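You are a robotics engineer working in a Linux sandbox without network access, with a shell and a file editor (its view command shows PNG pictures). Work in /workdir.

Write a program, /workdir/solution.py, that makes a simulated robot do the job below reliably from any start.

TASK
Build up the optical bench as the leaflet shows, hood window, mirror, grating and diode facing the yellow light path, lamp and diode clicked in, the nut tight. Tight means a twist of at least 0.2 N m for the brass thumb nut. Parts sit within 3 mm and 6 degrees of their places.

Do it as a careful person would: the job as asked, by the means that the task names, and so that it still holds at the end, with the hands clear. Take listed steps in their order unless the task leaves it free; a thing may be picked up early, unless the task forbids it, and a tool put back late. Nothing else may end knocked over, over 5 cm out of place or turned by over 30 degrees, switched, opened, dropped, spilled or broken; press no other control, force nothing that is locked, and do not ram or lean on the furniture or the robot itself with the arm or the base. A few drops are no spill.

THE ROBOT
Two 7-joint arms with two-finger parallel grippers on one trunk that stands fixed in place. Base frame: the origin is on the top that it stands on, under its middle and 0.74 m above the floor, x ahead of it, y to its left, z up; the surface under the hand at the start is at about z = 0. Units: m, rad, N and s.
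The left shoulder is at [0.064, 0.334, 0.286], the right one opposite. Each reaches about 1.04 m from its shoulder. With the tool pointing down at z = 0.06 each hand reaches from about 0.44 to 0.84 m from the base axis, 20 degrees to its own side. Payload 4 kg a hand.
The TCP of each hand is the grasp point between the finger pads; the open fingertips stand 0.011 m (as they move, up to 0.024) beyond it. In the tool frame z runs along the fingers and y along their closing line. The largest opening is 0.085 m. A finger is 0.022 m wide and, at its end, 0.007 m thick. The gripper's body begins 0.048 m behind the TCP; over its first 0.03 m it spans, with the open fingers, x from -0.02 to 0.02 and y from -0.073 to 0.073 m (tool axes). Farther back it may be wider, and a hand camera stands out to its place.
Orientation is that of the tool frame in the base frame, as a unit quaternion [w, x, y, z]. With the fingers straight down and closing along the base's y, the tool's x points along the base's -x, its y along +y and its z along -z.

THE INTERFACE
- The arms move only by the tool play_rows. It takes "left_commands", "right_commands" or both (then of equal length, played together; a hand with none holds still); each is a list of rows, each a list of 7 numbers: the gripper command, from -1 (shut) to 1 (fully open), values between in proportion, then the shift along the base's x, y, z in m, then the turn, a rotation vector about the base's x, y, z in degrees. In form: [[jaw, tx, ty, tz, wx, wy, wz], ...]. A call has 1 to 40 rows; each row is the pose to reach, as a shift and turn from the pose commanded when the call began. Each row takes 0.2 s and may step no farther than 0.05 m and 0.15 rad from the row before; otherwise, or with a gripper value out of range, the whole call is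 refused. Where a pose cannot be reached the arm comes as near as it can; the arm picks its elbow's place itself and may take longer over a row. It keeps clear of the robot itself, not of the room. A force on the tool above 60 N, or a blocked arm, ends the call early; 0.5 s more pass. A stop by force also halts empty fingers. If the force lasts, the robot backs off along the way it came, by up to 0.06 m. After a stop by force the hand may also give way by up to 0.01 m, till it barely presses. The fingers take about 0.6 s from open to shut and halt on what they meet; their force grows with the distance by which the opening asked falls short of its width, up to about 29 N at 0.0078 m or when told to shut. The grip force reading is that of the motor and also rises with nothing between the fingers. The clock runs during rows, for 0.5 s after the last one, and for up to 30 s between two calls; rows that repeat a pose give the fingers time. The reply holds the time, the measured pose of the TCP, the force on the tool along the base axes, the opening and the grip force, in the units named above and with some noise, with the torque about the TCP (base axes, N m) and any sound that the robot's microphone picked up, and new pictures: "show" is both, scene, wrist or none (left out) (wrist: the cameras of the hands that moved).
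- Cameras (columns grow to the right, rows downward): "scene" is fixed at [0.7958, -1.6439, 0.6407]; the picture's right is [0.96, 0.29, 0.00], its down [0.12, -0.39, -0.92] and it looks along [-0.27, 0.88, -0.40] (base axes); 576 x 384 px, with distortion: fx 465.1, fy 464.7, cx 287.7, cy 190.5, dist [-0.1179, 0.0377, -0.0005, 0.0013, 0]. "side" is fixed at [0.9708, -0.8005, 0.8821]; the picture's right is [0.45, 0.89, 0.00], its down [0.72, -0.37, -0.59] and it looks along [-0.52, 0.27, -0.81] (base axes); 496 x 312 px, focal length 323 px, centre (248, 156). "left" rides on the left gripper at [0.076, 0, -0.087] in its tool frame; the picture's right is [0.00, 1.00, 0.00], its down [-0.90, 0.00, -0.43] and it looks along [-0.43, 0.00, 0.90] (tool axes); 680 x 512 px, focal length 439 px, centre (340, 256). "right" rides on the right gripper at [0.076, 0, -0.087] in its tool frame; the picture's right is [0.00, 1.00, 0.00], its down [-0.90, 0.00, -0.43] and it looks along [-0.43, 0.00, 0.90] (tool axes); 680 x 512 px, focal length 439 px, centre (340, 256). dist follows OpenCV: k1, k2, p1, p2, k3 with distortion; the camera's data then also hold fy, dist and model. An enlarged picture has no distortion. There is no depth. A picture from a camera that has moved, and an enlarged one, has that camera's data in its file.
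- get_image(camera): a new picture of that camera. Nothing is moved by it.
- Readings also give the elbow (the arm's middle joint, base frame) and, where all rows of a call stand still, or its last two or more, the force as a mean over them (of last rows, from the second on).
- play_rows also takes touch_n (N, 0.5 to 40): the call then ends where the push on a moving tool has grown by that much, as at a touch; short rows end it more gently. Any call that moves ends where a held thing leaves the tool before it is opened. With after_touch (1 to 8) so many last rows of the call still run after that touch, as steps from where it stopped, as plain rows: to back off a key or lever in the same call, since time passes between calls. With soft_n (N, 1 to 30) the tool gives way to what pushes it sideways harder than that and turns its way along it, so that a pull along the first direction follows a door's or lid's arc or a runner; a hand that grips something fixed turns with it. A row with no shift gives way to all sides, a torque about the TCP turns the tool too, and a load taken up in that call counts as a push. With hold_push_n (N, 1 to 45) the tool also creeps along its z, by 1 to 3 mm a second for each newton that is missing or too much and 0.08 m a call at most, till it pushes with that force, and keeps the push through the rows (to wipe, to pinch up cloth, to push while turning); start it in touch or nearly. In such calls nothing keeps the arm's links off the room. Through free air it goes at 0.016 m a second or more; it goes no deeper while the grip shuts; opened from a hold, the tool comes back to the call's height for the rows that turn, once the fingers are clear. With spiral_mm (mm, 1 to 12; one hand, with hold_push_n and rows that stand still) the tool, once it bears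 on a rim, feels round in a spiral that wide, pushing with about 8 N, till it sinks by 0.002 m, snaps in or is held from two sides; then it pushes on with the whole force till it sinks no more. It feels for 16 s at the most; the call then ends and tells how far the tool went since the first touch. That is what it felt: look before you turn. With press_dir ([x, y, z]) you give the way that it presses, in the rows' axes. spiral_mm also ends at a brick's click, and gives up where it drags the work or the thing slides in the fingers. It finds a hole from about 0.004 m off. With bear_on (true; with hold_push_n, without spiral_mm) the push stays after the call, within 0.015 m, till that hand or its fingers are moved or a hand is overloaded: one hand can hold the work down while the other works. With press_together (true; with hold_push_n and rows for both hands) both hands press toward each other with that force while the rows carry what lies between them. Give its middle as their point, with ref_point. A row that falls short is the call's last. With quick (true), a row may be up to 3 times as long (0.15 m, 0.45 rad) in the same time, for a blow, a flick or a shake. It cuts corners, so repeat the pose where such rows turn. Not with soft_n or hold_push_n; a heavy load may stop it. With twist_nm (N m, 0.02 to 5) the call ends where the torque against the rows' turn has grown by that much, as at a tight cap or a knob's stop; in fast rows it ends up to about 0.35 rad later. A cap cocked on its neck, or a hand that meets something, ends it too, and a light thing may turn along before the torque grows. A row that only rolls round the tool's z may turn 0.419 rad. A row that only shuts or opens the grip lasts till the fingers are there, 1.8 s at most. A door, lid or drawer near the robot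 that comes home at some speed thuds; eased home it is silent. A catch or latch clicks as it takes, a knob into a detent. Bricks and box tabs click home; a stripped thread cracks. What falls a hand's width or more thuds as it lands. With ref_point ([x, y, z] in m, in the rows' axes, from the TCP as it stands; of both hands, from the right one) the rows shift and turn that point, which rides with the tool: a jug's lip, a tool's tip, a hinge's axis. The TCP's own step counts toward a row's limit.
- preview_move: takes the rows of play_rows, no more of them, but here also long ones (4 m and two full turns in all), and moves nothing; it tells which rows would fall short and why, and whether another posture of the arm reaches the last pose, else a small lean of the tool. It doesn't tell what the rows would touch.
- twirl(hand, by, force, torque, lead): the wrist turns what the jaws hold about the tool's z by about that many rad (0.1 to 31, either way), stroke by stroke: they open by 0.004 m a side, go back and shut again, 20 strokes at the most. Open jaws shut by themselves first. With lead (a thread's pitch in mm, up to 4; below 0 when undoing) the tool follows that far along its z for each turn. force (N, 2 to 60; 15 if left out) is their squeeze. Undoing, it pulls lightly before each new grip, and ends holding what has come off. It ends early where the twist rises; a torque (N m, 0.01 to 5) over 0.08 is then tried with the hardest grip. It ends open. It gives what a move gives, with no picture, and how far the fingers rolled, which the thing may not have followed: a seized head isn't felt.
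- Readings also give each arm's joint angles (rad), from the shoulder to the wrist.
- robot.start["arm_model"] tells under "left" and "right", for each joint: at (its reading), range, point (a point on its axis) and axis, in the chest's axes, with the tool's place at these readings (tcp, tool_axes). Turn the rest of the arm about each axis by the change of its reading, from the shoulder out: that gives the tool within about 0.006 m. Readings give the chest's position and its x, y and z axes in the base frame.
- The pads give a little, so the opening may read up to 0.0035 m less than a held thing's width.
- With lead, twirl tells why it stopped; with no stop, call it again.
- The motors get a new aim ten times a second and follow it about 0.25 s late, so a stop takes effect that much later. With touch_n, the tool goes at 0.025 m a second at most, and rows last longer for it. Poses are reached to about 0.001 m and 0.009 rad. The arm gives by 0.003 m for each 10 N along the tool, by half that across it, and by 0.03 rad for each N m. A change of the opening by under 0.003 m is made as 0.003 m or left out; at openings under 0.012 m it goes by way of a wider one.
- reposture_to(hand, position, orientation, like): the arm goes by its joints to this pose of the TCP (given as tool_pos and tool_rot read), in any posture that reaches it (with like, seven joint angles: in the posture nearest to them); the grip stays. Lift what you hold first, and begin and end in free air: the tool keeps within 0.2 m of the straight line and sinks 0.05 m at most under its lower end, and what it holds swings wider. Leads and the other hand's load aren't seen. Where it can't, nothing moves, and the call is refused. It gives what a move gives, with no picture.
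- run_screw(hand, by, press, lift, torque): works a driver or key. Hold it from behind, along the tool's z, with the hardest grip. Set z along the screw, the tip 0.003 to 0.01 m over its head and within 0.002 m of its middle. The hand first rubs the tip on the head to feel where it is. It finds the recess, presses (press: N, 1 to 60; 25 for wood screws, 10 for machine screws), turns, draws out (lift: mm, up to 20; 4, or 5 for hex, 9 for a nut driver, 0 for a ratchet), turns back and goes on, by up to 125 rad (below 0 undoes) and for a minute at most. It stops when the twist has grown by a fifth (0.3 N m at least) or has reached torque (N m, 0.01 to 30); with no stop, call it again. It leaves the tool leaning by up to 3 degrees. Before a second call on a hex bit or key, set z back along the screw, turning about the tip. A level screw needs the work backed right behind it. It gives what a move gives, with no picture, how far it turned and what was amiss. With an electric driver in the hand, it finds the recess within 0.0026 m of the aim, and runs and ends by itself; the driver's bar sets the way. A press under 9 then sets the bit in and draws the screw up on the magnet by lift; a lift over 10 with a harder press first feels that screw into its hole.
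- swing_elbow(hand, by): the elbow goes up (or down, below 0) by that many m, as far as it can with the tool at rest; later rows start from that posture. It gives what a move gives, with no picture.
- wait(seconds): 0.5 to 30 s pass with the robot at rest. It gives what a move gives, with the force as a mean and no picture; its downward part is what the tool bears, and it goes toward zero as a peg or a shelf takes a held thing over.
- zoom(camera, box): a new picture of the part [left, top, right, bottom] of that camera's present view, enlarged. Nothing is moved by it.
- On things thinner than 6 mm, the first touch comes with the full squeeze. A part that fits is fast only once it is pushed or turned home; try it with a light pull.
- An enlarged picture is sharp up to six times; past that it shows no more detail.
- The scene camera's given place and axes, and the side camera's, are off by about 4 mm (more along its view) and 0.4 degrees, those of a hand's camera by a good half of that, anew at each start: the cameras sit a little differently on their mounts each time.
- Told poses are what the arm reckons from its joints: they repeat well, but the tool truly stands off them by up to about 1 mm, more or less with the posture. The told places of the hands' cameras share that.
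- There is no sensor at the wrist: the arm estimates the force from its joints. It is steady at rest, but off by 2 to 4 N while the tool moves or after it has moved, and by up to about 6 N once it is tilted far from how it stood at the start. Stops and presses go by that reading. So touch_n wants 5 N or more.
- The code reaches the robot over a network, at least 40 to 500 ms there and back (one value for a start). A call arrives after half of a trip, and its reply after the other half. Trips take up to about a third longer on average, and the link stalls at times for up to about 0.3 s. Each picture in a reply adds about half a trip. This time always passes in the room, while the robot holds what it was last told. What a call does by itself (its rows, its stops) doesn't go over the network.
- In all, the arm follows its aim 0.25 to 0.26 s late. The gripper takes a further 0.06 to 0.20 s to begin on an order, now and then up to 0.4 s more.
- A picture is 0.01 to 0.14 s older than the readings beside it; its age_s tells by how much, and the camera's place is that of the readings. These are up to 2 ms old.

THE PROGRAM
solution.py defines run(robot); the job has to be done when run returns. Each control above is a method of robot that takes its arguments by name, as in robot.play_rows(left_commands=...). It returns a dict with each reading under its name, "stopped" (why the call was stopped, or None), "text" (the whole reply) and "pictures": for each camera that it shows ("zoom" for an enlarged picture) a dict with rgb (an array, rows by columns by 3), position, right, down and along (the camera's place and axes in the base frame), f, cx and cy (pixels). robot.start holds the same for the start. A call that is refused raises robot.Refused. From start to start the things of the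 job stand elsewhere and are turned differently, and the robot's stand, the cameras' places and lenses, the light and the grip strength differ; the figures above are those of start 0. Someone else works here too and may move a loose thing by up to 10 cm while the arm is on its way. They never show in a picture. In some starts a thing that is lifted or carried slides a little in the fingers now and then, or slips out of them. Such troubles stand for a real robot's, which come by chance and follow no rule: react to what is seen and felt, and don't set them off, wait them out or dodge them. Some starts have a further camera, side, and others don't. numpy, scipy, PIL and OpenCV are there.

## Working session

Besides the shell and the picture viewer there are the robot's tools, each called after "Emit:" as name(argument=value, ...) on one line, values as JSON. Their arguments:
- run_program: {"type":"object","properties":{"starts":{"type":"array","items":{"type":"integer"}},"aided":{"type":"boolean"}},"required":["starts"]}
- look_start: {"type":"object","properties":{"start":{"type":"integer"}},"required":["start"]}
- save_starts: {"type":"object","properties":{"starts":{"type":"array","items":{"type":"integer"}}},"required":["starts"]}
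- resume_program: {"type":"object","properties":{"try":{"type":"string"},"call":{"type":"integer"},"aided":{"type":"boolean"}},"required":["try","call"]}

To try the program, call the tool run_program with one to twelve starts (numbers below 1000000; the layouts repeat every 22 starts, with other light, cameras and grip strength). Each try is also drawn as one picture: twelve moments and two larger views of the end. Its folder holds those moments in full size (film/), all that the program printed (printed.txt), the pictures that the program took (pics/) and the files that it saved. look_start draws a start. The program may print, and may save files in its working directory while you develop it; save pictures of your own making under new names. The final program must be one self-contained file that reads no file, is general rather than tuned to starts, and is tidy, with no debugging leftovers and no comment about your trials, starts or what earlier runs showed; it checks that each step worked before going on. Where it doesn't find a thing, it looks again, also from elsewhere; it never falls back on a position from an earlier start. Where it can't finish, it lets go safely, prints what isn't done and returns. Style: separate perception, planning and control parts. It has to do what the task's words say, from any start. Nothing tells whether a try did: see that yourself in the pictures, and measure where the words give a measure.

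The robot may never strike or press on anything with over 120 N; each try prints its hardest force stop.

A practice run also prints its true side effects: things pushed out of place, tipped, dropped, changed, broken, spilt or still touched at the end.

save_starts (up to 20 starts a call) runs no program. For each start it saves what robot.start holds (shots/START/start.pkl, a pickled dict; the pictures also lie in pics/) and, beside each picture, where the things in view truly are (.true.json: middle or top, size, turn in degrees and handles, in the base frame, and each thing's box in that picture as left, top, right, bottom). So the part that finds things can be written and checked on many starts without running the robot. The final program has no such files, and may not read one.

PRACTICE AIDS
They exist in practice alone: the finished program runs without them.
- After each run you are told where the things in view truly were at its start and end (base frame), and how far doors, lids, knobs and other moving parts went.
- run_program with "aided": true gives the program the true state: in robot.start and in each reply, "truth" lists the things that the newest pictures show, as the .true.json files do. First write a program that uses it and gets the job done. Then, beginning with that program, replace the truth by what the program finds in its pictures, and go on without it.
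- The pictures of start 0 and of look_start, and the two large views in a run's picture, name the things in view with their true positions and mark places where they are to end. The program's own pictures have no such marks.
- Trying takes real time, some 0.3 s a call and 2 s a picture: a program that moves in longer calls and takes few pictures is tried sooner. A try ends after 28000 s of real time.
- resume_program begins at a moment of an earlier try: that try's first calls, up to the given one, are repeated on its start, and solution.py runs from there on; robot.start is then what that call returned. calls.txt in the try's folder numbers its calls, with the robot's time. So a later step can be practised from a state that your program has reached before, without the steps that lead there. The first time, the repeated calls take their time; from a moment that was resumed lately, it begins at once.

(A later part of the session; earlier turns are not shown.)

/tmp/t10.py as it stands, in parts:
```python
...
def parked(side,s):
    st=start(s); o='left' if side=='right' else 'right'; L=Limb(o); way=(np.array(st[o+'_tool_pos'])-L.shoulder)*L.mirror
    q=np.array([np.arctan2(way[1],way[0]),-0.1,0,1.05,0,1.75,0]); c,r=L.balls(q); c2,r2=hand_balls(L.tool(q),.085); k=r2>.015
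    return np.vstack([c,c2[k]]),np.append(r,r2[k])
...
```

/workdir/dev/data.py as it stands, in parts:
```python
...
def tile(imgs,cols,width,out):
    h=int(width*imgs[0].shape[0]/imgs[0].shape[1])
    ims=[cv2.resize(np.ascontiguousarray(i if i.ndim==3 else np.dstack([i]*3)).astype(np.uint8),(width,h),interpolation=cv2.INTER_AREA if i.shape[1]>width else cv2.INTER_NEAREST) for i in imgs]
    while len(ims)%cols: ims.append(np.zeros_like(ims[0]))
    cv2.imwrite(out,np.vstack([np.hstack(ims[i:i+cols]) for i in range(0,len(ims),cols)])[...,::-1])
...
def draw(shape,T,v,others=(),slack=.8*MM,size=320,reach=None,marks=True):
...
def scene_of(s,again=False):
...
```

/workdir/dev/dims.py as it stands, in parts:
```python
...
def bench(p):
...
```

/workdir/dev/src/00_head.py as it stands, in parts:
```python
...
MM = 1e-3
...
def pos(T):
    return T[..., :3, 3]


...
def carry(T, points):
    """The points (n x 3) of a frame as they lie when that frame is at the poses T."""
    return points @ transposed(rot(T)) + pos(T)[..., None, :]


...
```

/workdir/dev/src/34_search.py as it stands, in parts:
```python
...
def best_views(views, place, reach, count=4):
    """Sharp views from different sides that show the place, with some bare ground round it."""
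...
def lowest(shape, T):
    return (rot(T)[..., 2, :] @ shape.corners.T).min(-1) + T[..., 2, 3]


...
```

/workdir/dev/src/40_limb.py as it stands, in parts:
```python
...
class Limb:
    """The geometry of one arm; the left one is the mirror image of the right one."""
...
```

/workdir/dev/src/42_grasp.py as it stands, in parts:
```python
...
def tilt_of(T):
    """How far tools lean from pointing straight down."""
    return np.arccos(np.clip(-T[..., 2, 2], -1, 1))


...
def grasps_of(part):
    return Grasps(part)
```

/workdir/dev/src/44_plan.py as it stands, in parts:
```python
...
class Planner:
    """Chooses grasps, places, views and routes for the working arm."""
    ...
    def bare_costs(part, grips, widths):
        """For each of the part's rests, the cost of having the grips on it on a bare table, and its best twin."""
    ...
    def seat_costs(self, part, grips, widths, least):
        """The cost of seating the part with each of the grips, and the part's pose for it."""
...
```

```bash
cd /workdir; cat dev/src/40_limb.py dev/src/42_grasp.py dev/src/44_plan.py dev/src/50_arm.py
```

```text
# ======================================================================================
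# Planning
# ======================================================================================

class Limb:
    """The geometry of one arm; the left one is the mirror image of the right one."""

    LOW = np.array([-3.054, -2.199, -3.054, 0.035, -3.054, -2.042, -3.054])
    HIGH = np.array([3.054, 2.199, 3.054, 2.53, 3.054, 2.042, 3.054])
    AXES = ((2, 1), (1, 1), (2, -1), (1, 1), (2, -1), (1, 1), (2, -1))
    LINKS = np.array([[0.06, -0.33, 0.2858], [0, -0.0054, 0], [0, -0.0064, 0.2104], [0, 0.0064, 0.2104],
                      [0, 0.0064, 0.2084], [0, 0.0002, 0.1059], [0, 0.0002, 0.1675]])
    UPPER, FORE, FLANGE, WRIST = 0.4208, 0.3143, 0.142, 0.3095
    SWIVELS = np.radians([-54, -36, -18, 0, 18, 36, 54])

    def __init__(self, side):
        self.mirror = np.array([1.0, 1.0 if side == "right" else -1.0, 1.0])
        self.shoulder = self.LINKS[0] * self.mirror

    def chain(self, q):
        """The joints' places and axes, and the tool's pose."""
        R, place = np.eye(3), np.zeros(np.shape(q)[:-1] + (3,))
        places, axes = [], []
        for k, (link, (axis, sign)) in enumerate(zip(self.LINKS, self.AXES)):
            place = place + R @ link
            R = R @ about(axis, sign * q[..., k])
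            places.append(place * self.mirror)
            axes.append(sign * R[..., axis] * self.mirror * self.mirror[1])
        tool = pose(R * (-1, -1, 1) * np.outer(self.mirror, self.mirror), (place + self.FLANGE * R[..., 2]) * self.mirror)
        return np.stack(places, -2), np.stack(axes, -2), tool

    def tool(self, q):
        return self.chain(q)[2]

    def balls(self, q):
        """Balls that cover the upper arm and the forearm: centres, radii."""
        places = self.chain(q)[0]
        shoulder, elbow, wrist = places[..., 0:1, :], places[..., 3:4, :], places[..., 5:6, :]
        upper, fore = np.linspace(0, 1, 7)[:, None], np.linspace(0, 1, 6)[1:, None]
        return (np.concatenate([shoulder + upper * (elbow - shoulder), elbow + fore * (wrist - elbow)], -2),
                np.array([0.07] + [0.06] * 5 + [0.07] + [0.052] * 5))

    def links(self, q):
        """The column, the upper arm and the forearm, as a shape that hides things."""
        shoulder, elbow, wrist = self.chain(q)[0][[0, 3, 5]]
        shape = Shape()
        for a, b in ((shoulder * (1, 1, 0), shoulder + 0.04 * Z), (shoulder, elbow), (elbow, wrist)):
            shape.solids.append(Solid(frame(*(a + b) / 2 / MM, unit(b - a)), (0.056, 0.056, np.linalg.norm(b - a) / 2), True))
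        return shape

    def postures(self, T):
        """Joint angles that nearly reach the tool poses, for several places of the elbow."""
        R = rot(T) * np.outer(self.mirror, self.mirror)
        wrist = pos(T) * self.mirror - self.WRIST * R[..., 2] - self.LINKS[0]
        span, way = np.linalg.norm(wrist, axis=-1), unit(wrist)
        bend = np.arccos(np.clip((span ** 2 - self.UPPER ** 2 - self.FORE ** 2) / (2 * self.UPPER * self.FORE), -1, 1))
        ahead = (self.UPPER ** 2 - self.FORE ** 2 + span ** 2) / (2 * span)
        aside = unit(cross(Z, way))
        out = (np.cos(self.SWIVELS)[:, None] * cross(way, aside)[..., None, :]
               + np.sin(self.SWIVELS)[:, None] * aside[..., None, :])
        elbow = (ahead[..., None] * way)[..., None, :] + np.sqrt(np.maximum(self.UPPER ** 2 - ahead ** 2, 0))[..., None, None] * out
        upper, fore = unit(elbow), wrist[..., None, :] - elbow
        q1, q2 = np.arctan2(upper[..., 1], upper[..., 0]), np.arccos(np.clip(upper[..., 2], -1, 1))
        base = about(2, q1) @ about(1, q2)
        fore = np.einsum("...ji,...j->...i", base, fore)
        q3, q4 = -np.arctan2(fore[..., 1], fore[..., 0]), np.broadcast_to(bend[..., None], q1.shape)
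        W = transposed(base @ about(2, -q3) @ about(1, q4)) @ (R * (-1, -1, 1))[..., None, :, :]
        back = np.cos(q3) < 0
        q1, q2, q3 = q1 - back * np.pi * np.sign(q1), np.where(back, -q2, q2), q3 - back * np.pi * np.sign(q3)
        return np.stack([q1, q2, q3, q4, -np.arctan2(W[..., 1, 2], W[..., 0, 2]), np.arccos(np.clip(W[..., 2, 2], -1, 1)),
                         -np.arctan2(W[..., 2, 1], -W[..., 2, 0])], -1)

    def strain(self, q):
        """How awkward postures are; infinite near joint limits and singular postures."""
        room = np.minimum(q - self.LOW, self.HIGH - q) - (0.15, 0.15, 0.2, 0.05, 0.2, 0.08, 0.15)
        room = np.minimum(room.min(-1), np.minimum(q[..., 3] - 0.35, q[..., 5] - 0.2))
        return np.where(room > 0, 8 * np.maximum(0.25 - room, 0) ** 2, np.inf)

    def track(self, q, T):
        """The postures with which the arm would follow rows of tool poses (rows along the first axis), and its misses."""
        path, misses = [], []
        for goal in T:
            for _ in range(3):
                places, axes, tool = self.chain(q)
                J = np.concatenate([cross(axes, pos(tool)[..., None, :] - places), 0.3 * axes], -1)
                miss = np.concatenate([pos(goal) - pos(tool), 0.15 * cross(transposed(rot(tool)), transposed(rot(goal))).sum(-2)], -1)
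                step = (J @ np.linalg.solve(transposed(J) @ J + 2e-4 * np.eye(6), miss[..., None]))[..., 0]
                q = np.clip(q + np.clip(step, -0.3, 0.3), self.LOW + 0.03, self.HIGH - 0.03)
            path.append(q)
            misses.append(np.linalg.norm(miss, axis=-1))
        return np.array(path), np.array(misses)


DOWN = np.diag([-1.0, 1.0, -1.0])
SPARE = 9 * MM


def tilt_of(T):
    """How far tools lean from pointing straight down."""
    return np.arccos(np.clip(-T[..., 2, 2], -1, 1))


def drawn_back(T, distance):
    """The tool poses drawn back along their fingers."""
    return shifted(T, -np.asarray(distance)[..., None] * rot(T)[..., 2])


def hand_balls(T, openings):
    """Balls that cover the hand at the tool poses and openings: centres, and radii with a margin."""
    sizes, index = np.unique(np.broadcast_to(np.round(np.minimum(openings, Hand.WIDEST) / MM), T.shape[:-2]), return_inverse=True)
    hands = [hand_at(size) for size in sizes] or [hand_at(0)]
    centres = np.array([hand.centres for hand in hands])[index.reshape(T.shape[:-2])]
    return carry(T, centres), hands[0].radii + np.where(hands[0].radii < 6 * MM, 0.5 * MM, 2 * MM)


def mass_centre(shape):
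    cells = grid(*[np.arange(a + MM, b, 1.9 * MM) for a, b in zip(shape.corners.min(0), shape.corners.max(0))])
    return cells[shape.distance(cells) < 0].mean(0)


def pad_contacts(shape, R, tips):
    """Where pads with the axes R and their tips at these places (x, z) close on a shape.

    Gives the places of the two faces along y, the middle of the contact and how poor the hold is.
    """
    local, facing = shape.points @ R, shape.normals @ R[:, 1]
    flat = local[:, ::2]
    beyond = np.maximum(np.abs(flat[:, 0] - tips[:, :1]) - Hand.PAD_HALF, flat[:, 1] - tips[:, 1:])
    delicate = np.isin(shape.colours, [COLOURS.index("glass"), COLOURS.index("rainbow")])
    faces, middles, poor = [], [], 0
    for side in (1, -1):
        face = np.where(beyond < 2 * MM, side * local[:, 1], -1).max(1)
        touch = shape.areas * ((beyond < -1.2 * MM) & (tips[:, 1:] - flat[:, 1] < Hand.PAD_LENGTH - 3 * MM)
                               & (side * facing > 0.95) & (side * local[:, 1] > face[:, None] - 0.4 * MM))
        area = touch.sum(1) + 1e-12
        middle = touch @ flat / area[:, None]
        spread = np.sqrt(np.maximum(touch @ dot(flat, flat) / area - dot(middle, middle), 1e-9))
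        poor = poor + np.where((area > 11 * MM * MM) & (spread > 1.7 * MM),
                               1.3 * MM / spread + 9 * MM * MM / area + 2.5 * (touch @ delicate > 0), np.inf)
        faces.append(side * face)
        middles.append(middle)
    return faces, np.mean(middles, 0), np.where(np.linalg.norm(middles[0] - middles[1], axis=1) < 3.5 * MM, poor, np.inf)


class Grasps:
    """The ways to hold a part: the tool's poses in its frame, the widths between the pads, how poor the holds are."""

    def __init__(self, part):
        shape, found = part.shape, []
        centre = mass_centre(shape)
        across = np.arange(-2, 3) * (7 * MM if len(part.axes) > 3 else 5 * MM)
        for axis, angle in itertools.product(part.axes, np.radians(np.arange(0, 360, 15))):
            way = spin(angle * axis) @ (X if axis[2] else Z)
            R = np.column_stack([cross(axis, way), axis, way])
            nearest = (shape.corners @ way).min()
            depths = np.arange(7, 44, 5 if len(part.axes) > 3 else 1.5 if part.is_round else 3) * MM
            tips = grid(centre @ R[:, 0] + across, nearest + depths)
            (right, left), middle, poor = pad_contacts(shape, R, tips)
            cost = poor + np.linalg.norm(middle - (centre @ R)[::2], axis=1) / 0.06 + np.abs(middle[:, 0] - tips[:, 0]) / 0.05
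            for k in np.flatnonzero(np.isfinite(cost)):
                width = right[k] - left[k]
                place = R @ (tips[k, 0], (right[k] + left[k]) / 2, tips[k, 1] - hand_for(width).tip)
                found += [(pose(R * flip, place), width, cost[k]) for flip in ((1, 1, 1), (-1, -1, 1))]
        T, width, cost = map(np.array, zip(*found))
        centres, radii = hand_balls(T, width + 4 * MM)
        free = (shape.field.at(centres) > radii).all(1) & (cost < cost.min() + 6)
        self.T, self.width, self.cost = T[free], width[free], cost[free]


@functools.lru_cache(2)
def grasps_of(part):
    return Grasps(part)


HOVER, LIFT = 70 * MM, 45 * MM
STEEPEST = np.radians(64)
REGRASP = 3.0


def lean_cost(T, weight):
    tilt = tilt_of(T)
    return np.where(tilt < STEEPEST, weight * (tilt / np.radians(45)) ** 2, np.inf)


def gap_cost(gaps, least):
    return np.where(gaps > least, np.clip(1 - gaps / (3 * MM), 0, None) ** 2, np.inf)


def level_spin(part, T):
    """A round part's pose, turned about its axis so that its y is level."""
    if part.is_round and abs(T[2, 2]) < 0.999:
        return T @ pose(about(2, np.arctan2(-T[2, 1], -T[2, 0])))
    return T


def cheapest(costs, exact, batch=96):
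    """The index and value of the least sum of costs and exact(indices), which is never below zero."""
    order, best = np.argsort(costs), (None, np.inf)
    for start in range(0, np.isfinite(costs).sum(), batch):
        index = order[start:start + batch]
        if costs[index[0]] >= best[1] - 0.05:
            break
        sums = costs[index] + exact(index)
        if sums.min() < best[1]:
            best = index[sums.argmin()], sums.min()
    return best


class Planner:
    """Chooses grasps, places, views and routes for the working arm."""

    def __init__(self, scene, limb, idle_balls):
        self.scene, self.limb = scene, limb
        heights = np.arange(0, 0.9, 0.05)
        uprights = np.vstack([grid([x], [y], heights[heights < top]) for x, y, top in ((0, 0, 0.9), (0.06, 0.33, 0.3), (0.06, -0.33, 0.3))])
        self.fixed = np.vstack([idle_balls[0], uprights]), np.append(idle_balls[1], np.full(len(uprights), 0.068))

    # ---- clearance and reach

    def _gaps(self, centres, radii, but=None):
        """The least gap of each group of balls to the things on the table and to the rest of the robot."""
        large = radii > 15 * MM
        apart = np.linalg.norm(centres[..., large, None, :] - self.fixed[0], axis=-1) - self.fixed[1] - radii[large, None]
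        return np.minimum(self.scene.gaps(centres, radii, but).min(-1), apart.min((-1, -2), initial=1))

    def hand_gaps(self, T, openings, but=None):
        return self._gaps(*hand_balls(T, openings), but)

    def arm_gaps(self, q):
        centres, radii = self.limb.balls(q)
        return self._gaps(centres[..., 3:, :], radii[3:])

    def reach_cost(self, T):
        """How awkward it is for the arm to reach the tool poses."""
        q = self.limb.postures(T)
        costs = self.limb.strain(q) + 0.8 * Limb.SWIVELS ** 2
        best = np.take_along_axis(q, costs.argmin(-1)[..., None, None], -2)[..., 0, :]
        return costs.min(-1) + 0.1 * np.isinf(costs).sum(-1) + gap_cost(self.arm_gaps(best) / 8, 0.5 * MM)

    def work_cost(self, part, T, widths, rise, least):
        """The cost of working at the tool poses: the open hand comes or goes along its fingers, the full one upright."""
        costs = np.zeros(len(T))
        for back, up in ((0, 0), (HOVER, 0), (0, rise), (0.012, 0), (0.03, 0), (0, 0.012), (0, 0.03)):
            fit_ = np.flatnonzero(np.isfinite(costs))
            there = shifted(drawn_back(T[fit_], back), up * Z)
            gaps = self.hand_gaps(there, widths[fit_] + SPARE * (up == 0), part)
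            costs[fit_] = np.maximum(costs[fit_], gap_cost(gaps, least))
        for there in (T, drawn_back(T, HOVER), shifted(T, rise * Z)):
            fit_ = np.flatnonzero(np.isfinite(costs))
            costs[fit_] += self.reach_cost(there[fit_]) / 2
        return costs

    # ---- grasps and places

    @staticmethod
    def bare_costs(part, grips, widths):
        """For each of the part's rests, the cost of having the grips on it on a bare table, and its best twin."""
        twins = part.twins[::1 if len(grips) == 1 else len(part.twins) if part.is_round else 1]
        T = part.rests[:, None, None] @ twins[:, None] @ grips
        costs = lean_cost(T, 0.6)
        fit_ = np.isfinite(costs)
        centres, radii = hand_balls(T[fit_], np.broadcast_to(widths, costs.shape)[fit_])
        costs[fit_] += gap_cost((centres[..., 2] - radii).min(-1), 0.0 if len(grips) == 1 else 1.0 * MM)
        return costs.min(1), twins[costs.argmin(1)]

    def seat_costs(self, part, grips, widths, least):
        """The cost of seating the part with each of the grips, and the part's pose for it."""
        twins = part.twins[::1 if len(grips) == 1 or not part.is_round else 2]
        seats = self.scene.bench @ part.seat @ twins
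        T = seats[:, None] @ grips
        costs = lean_cost(T, 3.0 if part is NUT else 1.0)
        if part is NUT:
            costs[:, np.abs(grips[:, 2, 1]) > 0.3] = np.inf
        fit_ = np.isfinite(costs)
        costs[fit_] += self.work_cost(part, T[fit_], np.broadcast_to(widths, costs.shape)[fit_], part.entry + 0.02, least)
        return costs.min(0), seats[costs.argmin(0)]

    def prospects(self, part, least):
        """For each grasp of a part, the cost of all that follows it; and for each rest, of all that follows that."""
        grasps = grasps_of(part)
        bare, _ = self.bare_costs(part, grasps.T, grasps.width)
        seat = np.full(len(grasps.T), np.inf)
        tilt = np.round(np.degrees(tilt_of(grasps.T)) / 15)
        for group in (tilt == k for k in range(5)):
            index = np.flatnonzero(group)
            index = index[np.argsort(grasps.cost[index])[:60 if part.is_round else 700]]
            seat[index] = self.seat_costs(part, grasps.T[index], grasps.width[index], least)[0]
        onward = seat
        for _ in range(4):
            values = (bare + grasps.cost + onward).min(1) + REGRASP
            onward = np.minimum(seat, (bare + values[:, None]).min(0))
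        return onward, values

    def choose_grasp(self, part, onward, tool, least):
        """The best way to pick up a part from the tool's present pose: its tool pose, its width and its cost."""
        grasps = grasps_of(part)
        T = (level_spin(part, self.scene.poses[part]) @ part.twins[:, None] @ grasps.T).reshape(-1, 4, 4)
        widths = np.tile(grasps.width, len(part.twins))
        costs = np.tile(grasps.cost + onward, len(part.twins)) + lean_cost(T, 0.6)
        away = angle_between(rot(T), rot(tool)) + 8 * np.linalg.norm(pos(drawn_back(T, HOVER)) - pos(tool), axis=1)
        costs += 0.04 * away + 0.3 * (away > 0.25)
        best, cost = cheapest(costs, lambda k: self.work_cost(part, T[k], widths[k], LIFT, least))
        return (None, 0, cost) if best is None else (T[best], widths[best], cost)


# ======================================================================================
# Control
# ======================================================================================

class Trouble(Exception):
    """A step did not work out; the job looks again and retries."""


class Arm:
    """One arm with its gripper and camera."""

    def __init__(self, robot, side):
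        self.robot, self.side, self.limb = robot, side, Limb(side)
        self.camera = Camera(robot.start["pictures"][side])
        self.note(robot.start)
        self.asked = self.opening

    def note(self, reply):
        w, *xyz = reply[self.side + "_tool_rot"]
        self.T = pose(Rotation.from_quat([*xyz, w]).as_matrix(), reply[self.side + "_tool_pos"])
        self.q = np.array(reply[self.side + "_joint angles"])
        self.force = np.array(reply[self.side + "_contact_force"])
        self.opening = reply[self.side + "_grip_width"]
        self.reply = reply
        return reply

    def play(self, poses, **options):
        """Goes through the tool poses, one for each row."""
        poses = np.asarray(poses)
        rows = np.column_stack([np.full(len(poses), np.clip(2 * self.asked / Hand.WIDEST - 1, -1, 1)), pos(poses) - pos(self.T),
                                np.degrees(spin_of(rot(poses) @ rot(self.T).T))])
        return self.note(self.robot.play_rows(**{self.side + "_commands": rows.tolist()}, **options))

    def move(self, T, step=0.02, **options):
        """Goes straight to a tool pose; tells whether it got there without a stop."""
        rows = max(np.linalg.norm(pos(T) - pos(self.T)) / step, angle_between(rot(T), rot(self.T)) / 0.08)
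        rows = int(np.clip(np.ceil(rows), 1, 39))
        return not self.play(blend(self.T, T, np.append(np.arange(1, rows + 1) / rows, 1)), **options)["stopped"]

    def grip(self, opening):
        self.asked = opening
        self.play([self.T] * 3)

    def follow(self, postures):
        """Goes by the joints from posture to posture."""
        for q in postures:
            T = self.limb.tool(q)
            *xyz, w = Rotation.from_matrix(rot(T)).as_quat().tolist()
            try:
                reply = self.robot.reposture_to(hand=self.side, position=pos(T).tolist(), orientation=[w, *xyz], like=q.tolist())
            except self.robot.Refused as refusal:
                raise Trouble(f"the arm refused a move ({refusal})") from None
            if self.note(reply)["stopped"]:
                raise Trouble(f"a move was stopped ({reply['stopped']})")

    def look(self, target=None, radius=0.0):
        """A picture from the hand, enlarged to a ball round the target if one is given."""
        camera = self.camera
        if target is None:
            picture = self.robot.get_image(camera=self.side)["pictures"][self.side]
        else:
            reach = radius * camera.f / np.linalg.norm(target - pos(self.T @ camera.mount))
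            half = camera.size / camera.size[1] * np.clip(reach, camera.size[1] / 12, camera.size[1] / 2)
            middle = np.clip(camera.pixels(self.T, target[None])[0][0], half, camera.size - half)
            box = np.concatenate([middle - half, middle + half]).round().astype(int)
            picture = self.robot.zoom(camera=self.side, box=box.tolist())["pictures"]["zoom"]
        return camera.view(picture, self.T, self.opening)
```

```bash
cd /workdir; cat dev/lib.py dev/data.py dev/x5.py; cat /tmp/t10.py; ls runs | tail -30; ls shots | head -30
```

```text
import glob,json,pickle,os,sys,time
for _f in sorted(glob.glob('/workdir/dev/src/*.py')): exec(compile(open(_f).read(),_f,'exec'))
np.set_printoptions(precision=3,suppress=True,linewidth=180)
NAMES=dict(bench='optical bench',lens='red lens holder',slit='brass slit plate',mirror='blue mirror holder',grating='green grating holder',cell='flow cell',hood='lamp hood',diode='diode board',lamp='deuterium lamp',nut='brass thumb nut')
def truth(s):
    tr={}
    for f in glob.glob(f'/workdir/shots/{s%22}/pics/*.true.json'):
        j=json.load(open(f))
        for t in (j if isinstance(j,list) else j.get('things',j.get('truth',[]))): tr[t['name']]=t
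    return tr
def start(s): return pickle.load(open(f'/workdir/shots/{s}/start.pkl','rb'))
exec(open('/workdir/dev/lib.py').read())
def survey(s):
    f=sorted(glob.glob(f'/workdir/runs/0[01]?_start{s}/survey.pkl'))[-1]
    d=pickle.load(open(f,'rb'))
    cam=Camera(d['views'][0]); cam.shift,cam.turn=d['shift'],d['turn']
    return d['side'],cam,[View(cam,v,v['told'],[(hand_for(v['opening']).shape,pose(cam.turn@rot(v['told']),pos(v['told'])+cam.shift)@inverse(Camera.MOUNT))]) for v in d['views']]
def tile(imgs,cols,width,out):
    h=int(width*imgs[0].shape[0]/imgs[0].shape[1])
    ims=[cv2.resize(np.ascontiguousarray(i if i.ndim==3 else np.dstack([i]*3)).astype(np.uint8),(width,h),interpolation=cv2.INTER_AREA if i.shape[1]>width else cv2.INTER_NEAREST) for i in imgs]
    while len(ims)%cols: ims.append(np.zeros_like(ims[0]))
    cv2.imwrite(out,np.vstack([np.hstack(ims[i:i+cols]) for i in range(0,len(ims),cols)])[...,::-1])
def calibrated(s):
    side,cam,vs=survey(s)
    f=f'/workdir/dev/cal/{s}.pkl'
    if not os.path.exists(f):
        os.makedirs('/workdir/dev/cal',exist_ok=True)
        B=max((find_bench(v) for v in vs[:2]),key=lambda r:r[0])[1]
        B=calibrate(cam,vs,B,np.array([4,4,3,3,2,2,1,1,.7,.5,.5,.4])*MM)
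        pickle.dump((cam.error,B),open(f,'wb'))
    cam.error,B=pickle.load(open(f,'rb'))
    return side,cam,vs,B
PAL=np.array([(150,220,170),(90,60,40),(220,190,130),(0,0,0),(255,255,255),(255,0,0),(0,0,255),(0,140,0),(255,200,0),(255,120,200),(128,128,128)],np.uint8)
def ready(s):
    side,cam,vs,B=calibrated(s); cam.balance(vs[1 if s==15 else 0],B); return side,cam,vs,B
def draw(shape,T,v,others=(),slack=.8*MM,size=320,reach=None,marks=True):
    c=carry(T,shape.middle[None]); uv,d=v.project(c); r=(reach or shape.reach*1.3)*v.f/d[0]; k=size/(2*r)
    A=np.array([[k,0,size/2-k*uv[0,0]],[0,k,size/2-k*uv[0,1]]])
    im=cv2.warpAffine(v.rgb,A,(size,size),flags=cv2.INTER_CUBIC)
    if marks:
        t=Trace(shape,T[None],v,slack,others)
        for p,s in zip(t.uv*k+A[:,2],t.support): cv2.circle(im,(int(p[0]*4),int(p[1]*4)),4,(0,255,0) if s>.3 else (255,160,0) if s>.12 else (255,0,0),-1,cv2.LINE_AA,2)
    return im

def scene_of(s,again=False):
    side,cam,vs,B=ready(s); f=f'/workdir/dev/cal/scene{s}.pkl'
    sc=Scene(pos(B)); sc.bench=B
    if again or not os.path.exists(f):
        sc.caddies=find_caddies(vs,pos(B))
        for v in vs: sc.relief.carve(v,sc.things())
        for part in (LENS,MIRROR,GRATING,DIODE,SLIT,NUT,HOOD,CELL,LAMP): sc.find(part,vs,pos(B),.52)
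        pickle.dump(([(CADDIES.index(a),T) for a,T in sc.caddies],{p.name:T for p,T in sc.poses.items()}),open(f,'wb'))
    cad,ps=pickle.load(open(f,'rb')); sc.caddies=[(CADDIES[a],T) for a,T in cad]; sc.poses={p:ps[p.name] for p in PARTS if p.name in ps}
    for v in vs: sc.relief.carve(v,sc.things())
    return side,cam,vs,sc
import pickle,time
def run(robot):
    t0=time.time()
    b=[t for t in robot.start['truth'] if t['name']=='optical bench'][0]; c=np.array([*b['centre'][:2],0])
    side='left' if c[1]>0 else 'right'
    arm=Arm(robot,side); idle=Arm(robot,'left' if side=='right' else 'right'); L=arm.limb
    views=[arm.camera.view(robot.start['pictures'][side],arm.T,arm.opening)]
    way=(pos(idle.T)-idle.limb.shoulder)*idle.limb.mirror
    idle.move(shifted(idle.T,(0,0,max(0,.36-idle.T[2,3]))),.04)
    idle.follow([np.array([np.arctan2(way[1],way[0]),-0.1,0,1.05,0,1.75,idle.q[6]])])
    arm.move(shifted(arm.T,(0,0,max(0,.36-arm.T[2,3]))),.04)
    rng=np.random.default_rng(0); n=3000
    a=rng.uniform(-np.pi,np.pi,(3,n)); lean=rng.uniform(0,.7,n)
    R=spin(heading(a[0])*lean[:,None])@about(2,a[1])@np.diag([-1.,1,-1])
    T=pose(R,c+heading(a[2])*.42*np.sqrt(rng.uniform(0,1,(n,1)))+(0,0,.335))
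    Q=L.postures(T); st=L.strain(Q)
    far=np.linalg.norm(L.chain(Q)[0][...,5,:2]-idle.limb.shoulder[:2],axis=-1)>.45
    st[~far]=np.inf
    ok=st.min(1)<.6; T,Q,st=T[ok],Q[ok],st[ok]
    cells=grid(np.arange(-.52,.53,.04),np.arange(-.52,.53,.04),[.02]); cells=cells[np.hypot(*cells[:,:2].T)<.52]; w=1+4*(np.hypot(*cells[:,:2].T)<.11); 
    nrm=unit(np.array([1,1*L.mirror[1],0])) if c[0]>.3 else X
    w=w*(cells@nrm>-.2)*(cells@nrm<.3); cells=cells+c
    uv,ins=arm.camera.pixels(T,cells); ins&=views[0].past_hand[np.clip(uv[...,1],0,511).astype(int),np.clip(uv[...,0],0,679).astype(int)]
    d=pos(T@arm.camera.mount)[:,None]-cells; dist=np.linalg.norm(d,axis=-1); d/=dist[...,None]
    val=ins*w*np.minimum(1,(.55/dist)**3)
    nov=np.ones(val.shape); cnt=np.ones(len(cells))
    for k in range(9):
        trav=np.abs(Q-arm.q).max(-1); cost=st+.1*trav; j=cost.argmin(1)
        gain=(val*nov*cnt).sum(1); i=np.argmax(gain*(1-.5*cost.min(1)))
        q=L.settle(Q[i,j[i]],T[i]); t=time.time(); ck=arm.reply['clock']
        s=np.linspace(0,1,81)[1:,None]
        path=L.settle(arm.q+s*(q-arm.q),pose(t=pos(arm.T)+s*(pos(T[i])-pos(arm.T))+np.sin(np.pi*s)*.04*Z),0); path[-1]=q
        P=np.concatenate([arm.T[None],L.tool(path)]); st_=np.maximum(np.linalg.norm(np.diff(pos(P),axis=0),axis=1)/.045,angle_between(rot(P[1:]),rot(P[:-1]))/.135)
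        cum=np.r_[0,np.cumsum(st_)]; n_=int(np.ceil(cum[-1]*1.1)); idx=np.searchsorted(cum,np.linspace(0,cum[-1],n_+1)[1:]-1e-9); rows=P[idx]
        q0=arm.q.copy()
        R_=np.column_stack([np.ones(len(rows)),pos(rows)-pos(arm.T),np.degrees(spin_of(rot(rows)@rot(arm.T).T))])
        txt=''
        if len(rows)<=40:
            txt=robot.preview_move(**{side+'_commands':R_.tolist()})
            if k==0: print(txt.keys())
            txt=txt['text']
            try: r=arm.play(rows)
            except robot.Refused as e: print('REF',e); r={'stopped':'ref'}
            print(k,len(rows),'%.1fs'%(arm.reply['clock']-ck),'dq %.2f'%np.abs(q-q0).max(),'min q6 %.2f'%np.abs(path[:,5]).min(),'dev',(arm.q-q).round(1)[[0,2,4,6]],'miss %.1f'%(1000*np.linalg.norm(pos(arm.T)-pos(T[i]))),r['stopped'] or '',txt[:150].replace('\n','|') if k<1 or 'short' in txt else '')
        if np.abs(arm.q-q).max()>.4:
            try: arm.follow([q])
            except Trouble as e: print(e,arm.q.round(2),q.round(2),idle.q.round(2))
        views.append(arm.look())

        seen=val[i]>0; cnt[seen]*=1-.45*np.minimum(val[i,seen],1)
        nov[:,seen]=np.minimum(nov[:,seen],np.minimum(1,((d[:,seen]-d[i,seen])**2).sum(-1)/.3))
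    pickle.dump(dict(side=side,f=arm.camera.f,shift=arm.camera.shift,turn=arm.camera.turn,views=[dict(rgb=v.rgb,f=v.f,cx=v.centre[0]+.5,cy=v.centre[1]+.5,told=v.told,opening=v.opening) for v in views]),open('survey.pkl','wb'))
    print(time.time()-t0,time.strftime("%X"))
exec(open('/workdir/dev/data.py').read())
def parked(side,s):
    st=start(s); o='left' if side=='right' else 'right'; L=Limb(o); way=(np.array(st[o+'_tool_pos'])-L.shoulder)*L.mirror
    q=np.array([np.arctan2(way[1],way[0]),-0.1,0,1.05,0,1.75,0]); c,r=L.balls(q); c2,r2=hand_balls(L.tool(q),.085); k=r2>.015
    return np.vstack([c,c2[k]]),np.append(r,r2[k])
if __name__=='__main__':
  for s in map(int,sys.argv[1:]):
    side,cam,vs,sc=scene_of(s); P=Planner(sc,Limb(side),parked(side,s)); tool=pose(DOWN,pos(sc.bench)+.3*Z); print(s,end=' ')
    for part in PARTS:
        t=time.time(); grasps_of(part); t0=time.time(); on,val=P.prospects(part,.5*MM); t1=time.time(); T,w,c=P.choose_grasp(part,on,tool,.5*MM)
        if T is None: print(part.name[:4],'NONE(%.1f)'%on.min(),end='|')
        else:
            g=inverse(level_spin(part,sc.poses[part]))@T; sc_=P.seat_costs(part,g[None],w,0)[0][0]
            print('%s %.1f w%.0f t%.0f>%s'%(part.name[:4],c,w*1e3,np.degrees(tilt_of(T)),'%.0f'%np.degrees(tilt_of(g)) if np.isfinite(sc_) else 'R'),end='|')
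        if s==0: print('[%.1f %.1f %.1f]'%(t0-t,t1-t0,time.time()-t1),end='')
        sc.poses[part]=sc.bench@part.seat
    print(flush=True)
003_start16
004_start3
005_start1
005_start3
005_start4
006_start3
006_start4
006_start6
007_start0
008_start0
009_start1
009_start2
009_start3
009_start4
009_start5
009_start6
010_start10
010_start11
010_start12
010_start13
010_start14
010_start15
010_start16
010_start17
010_start5
010_start7
010_start8
010_start9
0
1
10
11
12
13
14
15
16
17
18
19
2
20
21
3
4
5
6
7
8
9
```

View /workdir/start0/pics/000_side.png

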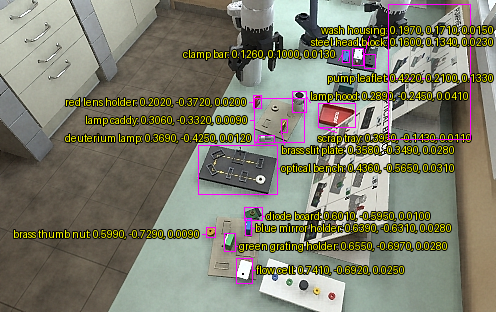

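```bash
cd /workdir; export OMP_NUM_THREADS=1 OPENBLAS_NUM_THREADS=1; cat > /tmp/u1.py <<'E'
exec(open('/workdir/dev/data.py').read())
ims=[]
for s in (0,1,2,5):
    side,cam,vs,sc=scene_of(s)
    for part in (DIODE,LAMP,HOOD,CELL):
        T=sc.poses[part]; v=best_views(vs,carry(T,part.shape.middle[None])[0],.04)[0]
        ims.append(draw(part.shape,T,v,marks=False,reach=.07,size=300))
tile(ims,4,300,'/tmp/a.png')
for s in range(18):
    side,cam,vs,sc=scene_of(s)
    print(s,side[0],pos(sc.bench)[:2].round(2),' '.join('%s:%s/%.0f'%(p.name[:2],''.join('%+.1f'%x for x in T[2,:3]),1e3*lowest(p.shape,T)) for p,T in sc.poses.items()))
E
python3 /tmp/u1.py
```

```text
0 r [ 0.44 -0.57] la:+0.0+1.0-0.1/-0 ho:+0.0+0.0+1.0/8 le:+0.0+0.0+1.0/-0 sl:-0.0-0.0+1.0/8 mi:+0.0-0.0+1.0/8 gr:+0.0-0.0+1.0/8 di:+1.0-0.1+0.1/-1 ce:-0.0+0.0+1.0/8 nu:-0.1-0.1+1.0/-1
1 r [ 0.45 -0.65] la:-0.0+1.0-0.1/-1 ho:-0.6+0.8+0.1/-1 le:+0.0-0.0+1.0/0 sl:-0.0-0.0+1.0/8 mi:-1.0+0.0+0.0/0 gr:+0.0+0.0+1.0/0 di:+1.0-0.0+0.0/8 ce:+0.0+0.0+1.0/-0 nu:-0.0+0.0+1.0/8
2 r [ 0.49 -0.59] la:-1.0+0.0-0.0/0 ho:-0.6-0.8+0.1/-0 le:-0.0+0.0+1.0/8 sl:+0.0-0.0+1.0/8 mi:-0.0-0.0+1.0/-0 gr:-0.0-0.3+1.0/0 di:+0.9+0.0-0.3/0 ce:+0.1-0.2+1.0/1 nu:+0.4-0.7+0.6/2
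3 r [ 0.45 -0.55] la:-0.2+1.0+0.2/0 ho:+0.0-0.0+1.0/8 le:-0.0+0.0+1.0/-0 sl:+0.0+0.0+1.0/8 mi:-0.0+0.0+1.0/0 gr:+0.0-0.0+1.0/8 di:+1.0-0.0-0.1/-1 ce:+0.0+0.0+1.0/8 nu:+0.0+0.0-1.0/0
4 r [ 0.44 -0.55] la:-1.0-0.0-0.0/8 ho:+0.0+0.0-1.0/0 le:-0.0+0.0+1.0/8 sl:+0.0-0.0+1.0/7 mi:+0.0-0.0+1.0/-0 gr:-0.0-0.0+1.0/8 di:+1.0+0.0-0.1/8 ce:+0.1+0.0+1.0/7 nu:-0.0+0.0+1.0/-0
5 r [ 0.42 -0.57] la:+1.0+0.0+0.0/8 ho:+0.0+0.0-1.0/-0 le:-1.0+0.0-0.0/0 sl:+0.0+0.0+1.0/8 mi:+0.0+0.3+1.0/-0 gr:+1.0-0.0-0.0/0 di:+1.0+0.0+0.1/-0 ce:-0.4-0.0+0.9/0 nu:-0.0+0.0+1.0/-1
6 r [ 0.48 -0.53] la:-0.7-0.7-0.2/1 ho:+0.0+0.0+1.0/0 le:-0.0-0.0+1.0/-0 sl:-0.0-0.0+1.0/8 mi:+0.0+0.0+1.0/8 gr:-1.0-0.0+0.0/0 di:+0.9+0.3-0.2/0 ce:-0.0+0.0+1.0/8 nu:-0.8+0.1+0.6/-1
7 r [ 0.48 -0.62] la:+1.0+0.0+0.0/8 ho:-0.3-1.0+0.1/-0 le:-1.0-0.0-0.0/0 sl:+0.0-0.0+1.0/8 mi:+0.0+0.0+1.0/-0 gr:+0.0-0.0+1.0/-0 di:+1.0+0.0+0.0/8 ce:-0.0-0.0+1.0/0 nu:+0.7+0.6+0.4/1
8 r [ 0.48 -0.51] la:+0.1+1.0-0.1/1 ho:-0.0+0.0+1.0/8 le:+0.0-0.0+1.0/-0 sl:+0.0+0.0+1.0/8 mi:-1.0+0.1+0.1/1 gr:-0.0-0.0+1.0/8 di:+1.0-0.0+0.2/-0 ce:-0.0+0.0+1.0/8 nu:-0.0+0.0+1.0/0
9 r [ 0.5  -0.65] la:+0.0+1.0-0.1/-0 ho:+0.0+0.0+1.0/6 le:-0.0+0.0+1.0/0 sl:-0.0+0.0+1.0/7 mi:+0.0-0.0+1.0/8 gr:+0.0+0.0+1.0/-0 di:+0.9+0.3-0.1/1 ce:-0.0-0.0+1.0/8 nu:+0.7+0.3+0.6/-1
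10 r [ 0.54 -0.6 ] la:-0.1+1.0-0.3/1 ho:-0.0-0.0+1.0/8 le:-0.0-0.0+1.0/-0 sl:-0.0+0.0+1.0/8 mi:+0.0-0.0+1.0/8 gr:+1.0+0.0-0.0/0 di:+1.0-0.1-0.0/0 ce:-0.0-0.0+1.0/-0 nu:-0.1-0.7+0.7/0
11 r [ 0.49 -0.55] la:+1.0-0.0-0.0/6 ho:+0.0+0.0+1.0/0 le:+0.0+0.0+1.0/0 sl:+0.0+0.0+1.0/8 mi:-0.0+0.0+1.0/0 gr:+0.0-0.0+1.0/0 di:+1.0-0.0-0.1/-0 ce:+0.0+0.0+1.0/8 nu:-0.1-0.0+1.0/-1
12 r [ 0.46 -0.55] la:+1.0-0.0-0.0/0 ho:-0.6-0.6+0.4/-1 le:+0.0+0.0+1.0/-0 sl:-0.0+0.0+1.0/8 mi:-0.0+0.0+1.0/0 gr:-0.0-0.3+1.0/-0 di:+1.0+0.0-0.1/7 ce:-0.0+0.0+1.0/8 nu:-0.0-0.0+1.0/0
13 l [0.46 0.53] la:-1.0+0.0+0.0/8 ho:-0.2+1.0+0.1/-2 le:-0.0+0.0+1.0/-0 sl:+0.0-0.0+1.0/8 mi:+0.0-0.0+1.0/8 gr:-0.0-0.0+1.0/-1 di:+1.0-0.0-0.1/-1 ce:-0.0-0.0+1.0/7 nu:+0.0+0.0+1.0/-1
14 r [ 0.4  -0.55] la:+1.0-0.0+0.0/0 ho:+0.0-0.0+1.0/7 le:-0.0+0.0+1.0/8 sl:-0.0+0.0+1.0/7 mi:-0.0+0.0+1.0/0 gr:-1.0-0.0+0.0/-1 di:+1.0+0.1+0.1/-0 ce:-0.0-0.0+1.0/8 nu:+0.0-0.0+1.0/0
15 r [ 0.2  -0.39] la:-0.0+1.0+0.0/0 ho:-1.0-0.0-0.2/1 le:+0.0+0.0+1.0/9 sl:+0.0+0.0+1.0/8 mi:+0.0+0.0+1.0/8 gr:-1.0-0.0-0.0/1 di:+1.0-0.0-0.1/1 ce:-0.0-0.0+1.0/8 nu:+0.3-0.7+0.7/1
16 l [0.43 0.57] la:+1.0+0.0+0.1/1 ho:+0.0+0.0+1.0/0 le:-0.0-0.0+1.0/-0 sl:-0.0-0.0+1.0/9 mi:+0.0+0.0+1.0/0 gr:-0.0+0.0+1.0/0 di:+1.0+0.2-0.0/-0 ce:-0.0-0.2+1.0/0 nu:+0.0-0.0+1.0/0
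17 r [ 0.45 -0.59] la:+0.2+0.9-0.2/1 ho:-0.0-0.0+1.0/8 le:-0.0-0.0+1.0/8 sl:-0.0-0.0+1.0/8 mi:+0.0+0.0+1.0/-0 gr:-0.0-0.0+1.0/8 di:+1.0-0.0+0.1/8 ce:+0.0-0.0+1.0/8 nu:+0.0-0.0+1.0/8
```

View /tmp/a.png

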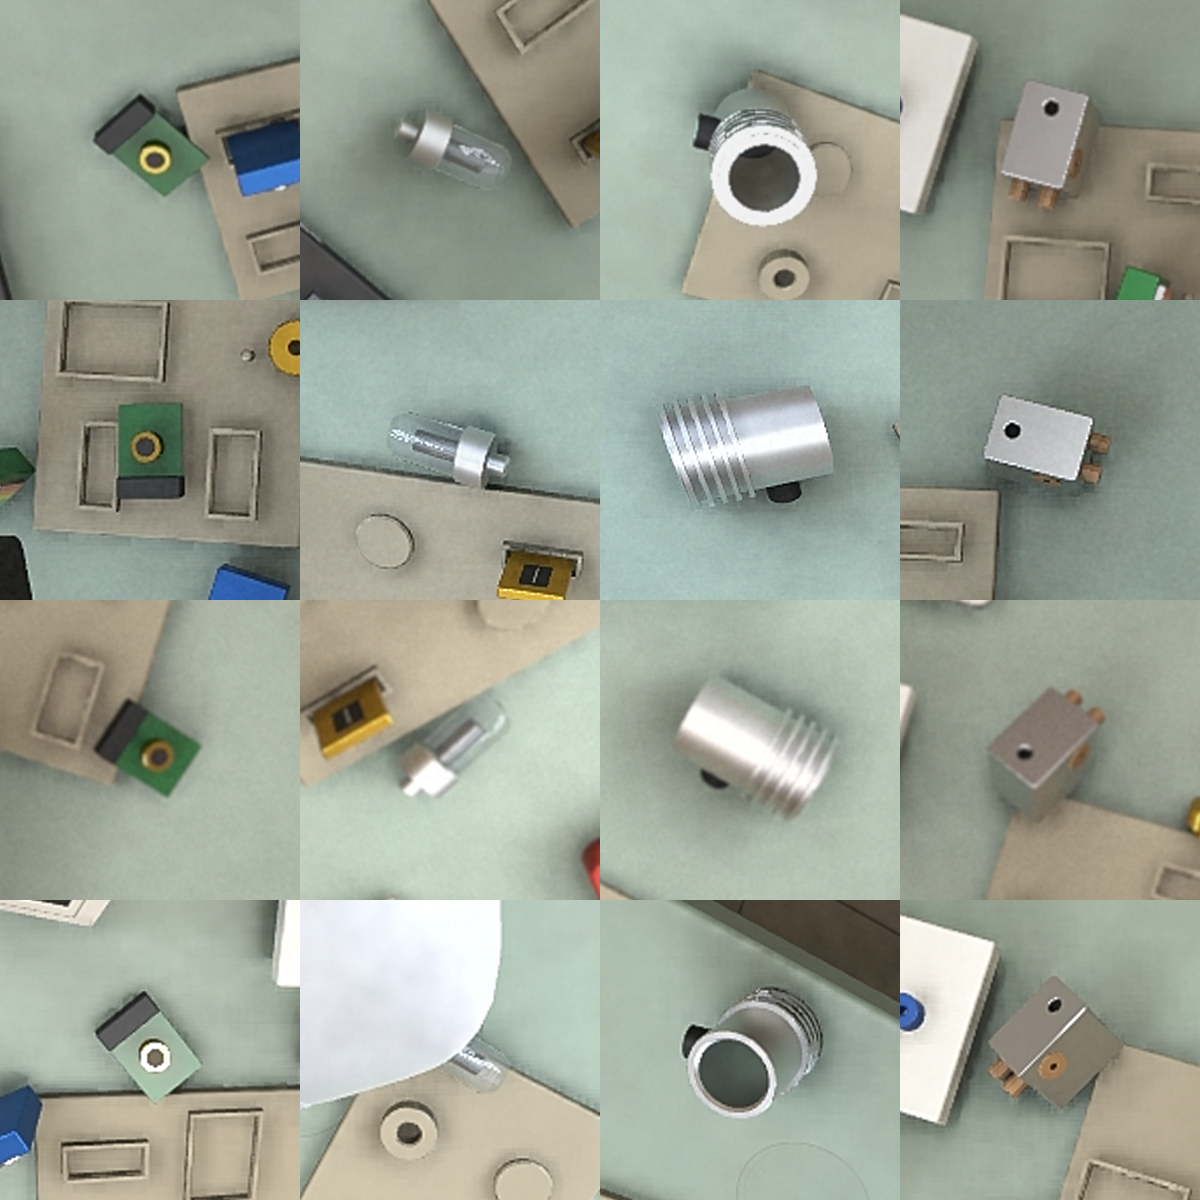

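```bash
cd /workdir; export OMP_NUM_THREADS=1 OPENBLAS_NUM_THREADS=1; cat > /tmp/u2.py <<'E'
__name__='x'
exec(open('/tmp/t10.py').read())
side,cam,vs,sc=scene_of(0); P=Planner(sc,Limb(side),parked(side,0))
for part,r in ((LAMP,0),(HOOD,1),(MIRROR,1),(LENS,1),(DIODE,1),(NUT,1)):
    t=time.time(); g=grasps_of(part); print(part.name,len(g.T),'%.1fs'%(time.time()-t))
    tl=np.round(np.degrees(tilt_of(g.T)))
    bare,_=P.bare_costs(part,g.T,g.width)
    for a in (0,15,30,45,60):
        k=np.flatnonzero((np.abs(tl-a)<7)&np.isfinite(bare[r]))
        if not len(k): print('  ',a,'none of',(np.abs(tl-a)<7).sum()); continue
        k=k[np.argsort((g.cost+bare[r])[k])[:150]]
        s=P.seat_costs(part,g.T[k],g.width[k],.5*MM)[0]
        b=np.argmin(np.minimum(s,50)+(g.cost+bare[r])[k]); j=k[b]
        print('  ',a,len(k),'seatable',np.isfinite(s).sum(),'cost %.1f bare %.1f seat %.1f w%.0f'%(g.cost[j],bare[r,j],s[b],g.width[j]*1e3),(pos(g.T[j])*1e3).round(1),g.T[j][:3,0].round(1))
    if part in (LAMP,HOOD): sc.poses[part]=sc.bench@part.seat
E
python3 /tmp/u2.py
```

```text
lamp 3090 0.1s
   0 none of 152
   15 none of 218
   30 none of 170
   45 28 seatable 28 cost 1.2 bare 0.7 seat 1.0 w26 [-14.8   0.   30.2] [-0.7  0.  -0.7]
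   60 28 seatable 23 cost 1.1 bare 0.4 seat 2.0 w26 [-16.3   0.   27.3] [ 0.5 -0.   0.9]
hood 6714 0.4s
   0 none of 696
   15 none of 1136
   30 77 seatable 77 cost 0.7 bare 0.9 seat 0.5 w45 [-1.3 -2.3 53. ] [-0.4 -0.8 -0.5]
   45 76 seatable 58 cost 0.8 bare 0.5 seat 1.1 w45 [-3.  -5.1 60.1] [-0.4 -0.6 -0.7]
   60 86 seatable 14 cost 0.9 bare 0.3 seat 2.2 w45 [ -3.7 -13.9  58.7] [-0.1 -0.5 -0.9]
mirror 6834 0.2s
   0 none of 196
   15 none of 354
   30 14 seatable 13 cost 0.8 bare 1.2 seat 0.4 w34 [-14.5   0.   36.6] [-0.9  0.  -0.5]
   45 28 seatable 6 cost 0.9 bare 0.7 seat 1.7 w34 [-17.7   0.   38.7] [-0.7  0.  -0.7]
   60 28 seatable 0 cost 0.7 bare 0.4 seat inf w34 [-19.1   0.   26. ] [-0.5  0.  -0.9]
lens 8754 0.2s
   0 none of 242
   15 none of 498
   30 25 seatable 24 cost 1.0 bare 1.1 seat 0.4 w30 [-17.3   0.   39.5] [-0.9  0.  -0.5]
   45 48 seatable 44 cost 1.0 bare 0.6 seat 1.1 w30 [20.2  0.  33.4] [-0.7  0.   0.7]
   60 56 seatable 18 cost 0.7 bare 0.5 seat 1.9 w30 [-20.7   0.   31.8] [ 0.5 -0.   0.9]
diode 5682 0.2s
   0 none of 116
   15 none of 250
   30 none of 246
   45 1 seatable 0 cost 2.6 bare 1.2 seat inf w30 [21.1  0.  22.1] [ 0.7 -0.  -0.7]
   60 none of 232
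nut 10666 0.3s
   0 none of 238
   15 none of 472
   30 26 seatable 26 cost 1.2 bare 1.1 seat 1.3 w25 [-12.4  -0.   20.7] [-0.9  0.  -0.5]
   45 36 seatable 36 cost 1.2 bare 0.6 seat 3.0 w25 [-16.1  -0.   18.2] [-0.7  0.  -0.7]
   60 44 seatable 44 cost 1.2 bare 0.3 seat 5.5 w25 [-17.4  -0.   19.2] [-0.5  0.  -0.9]
```

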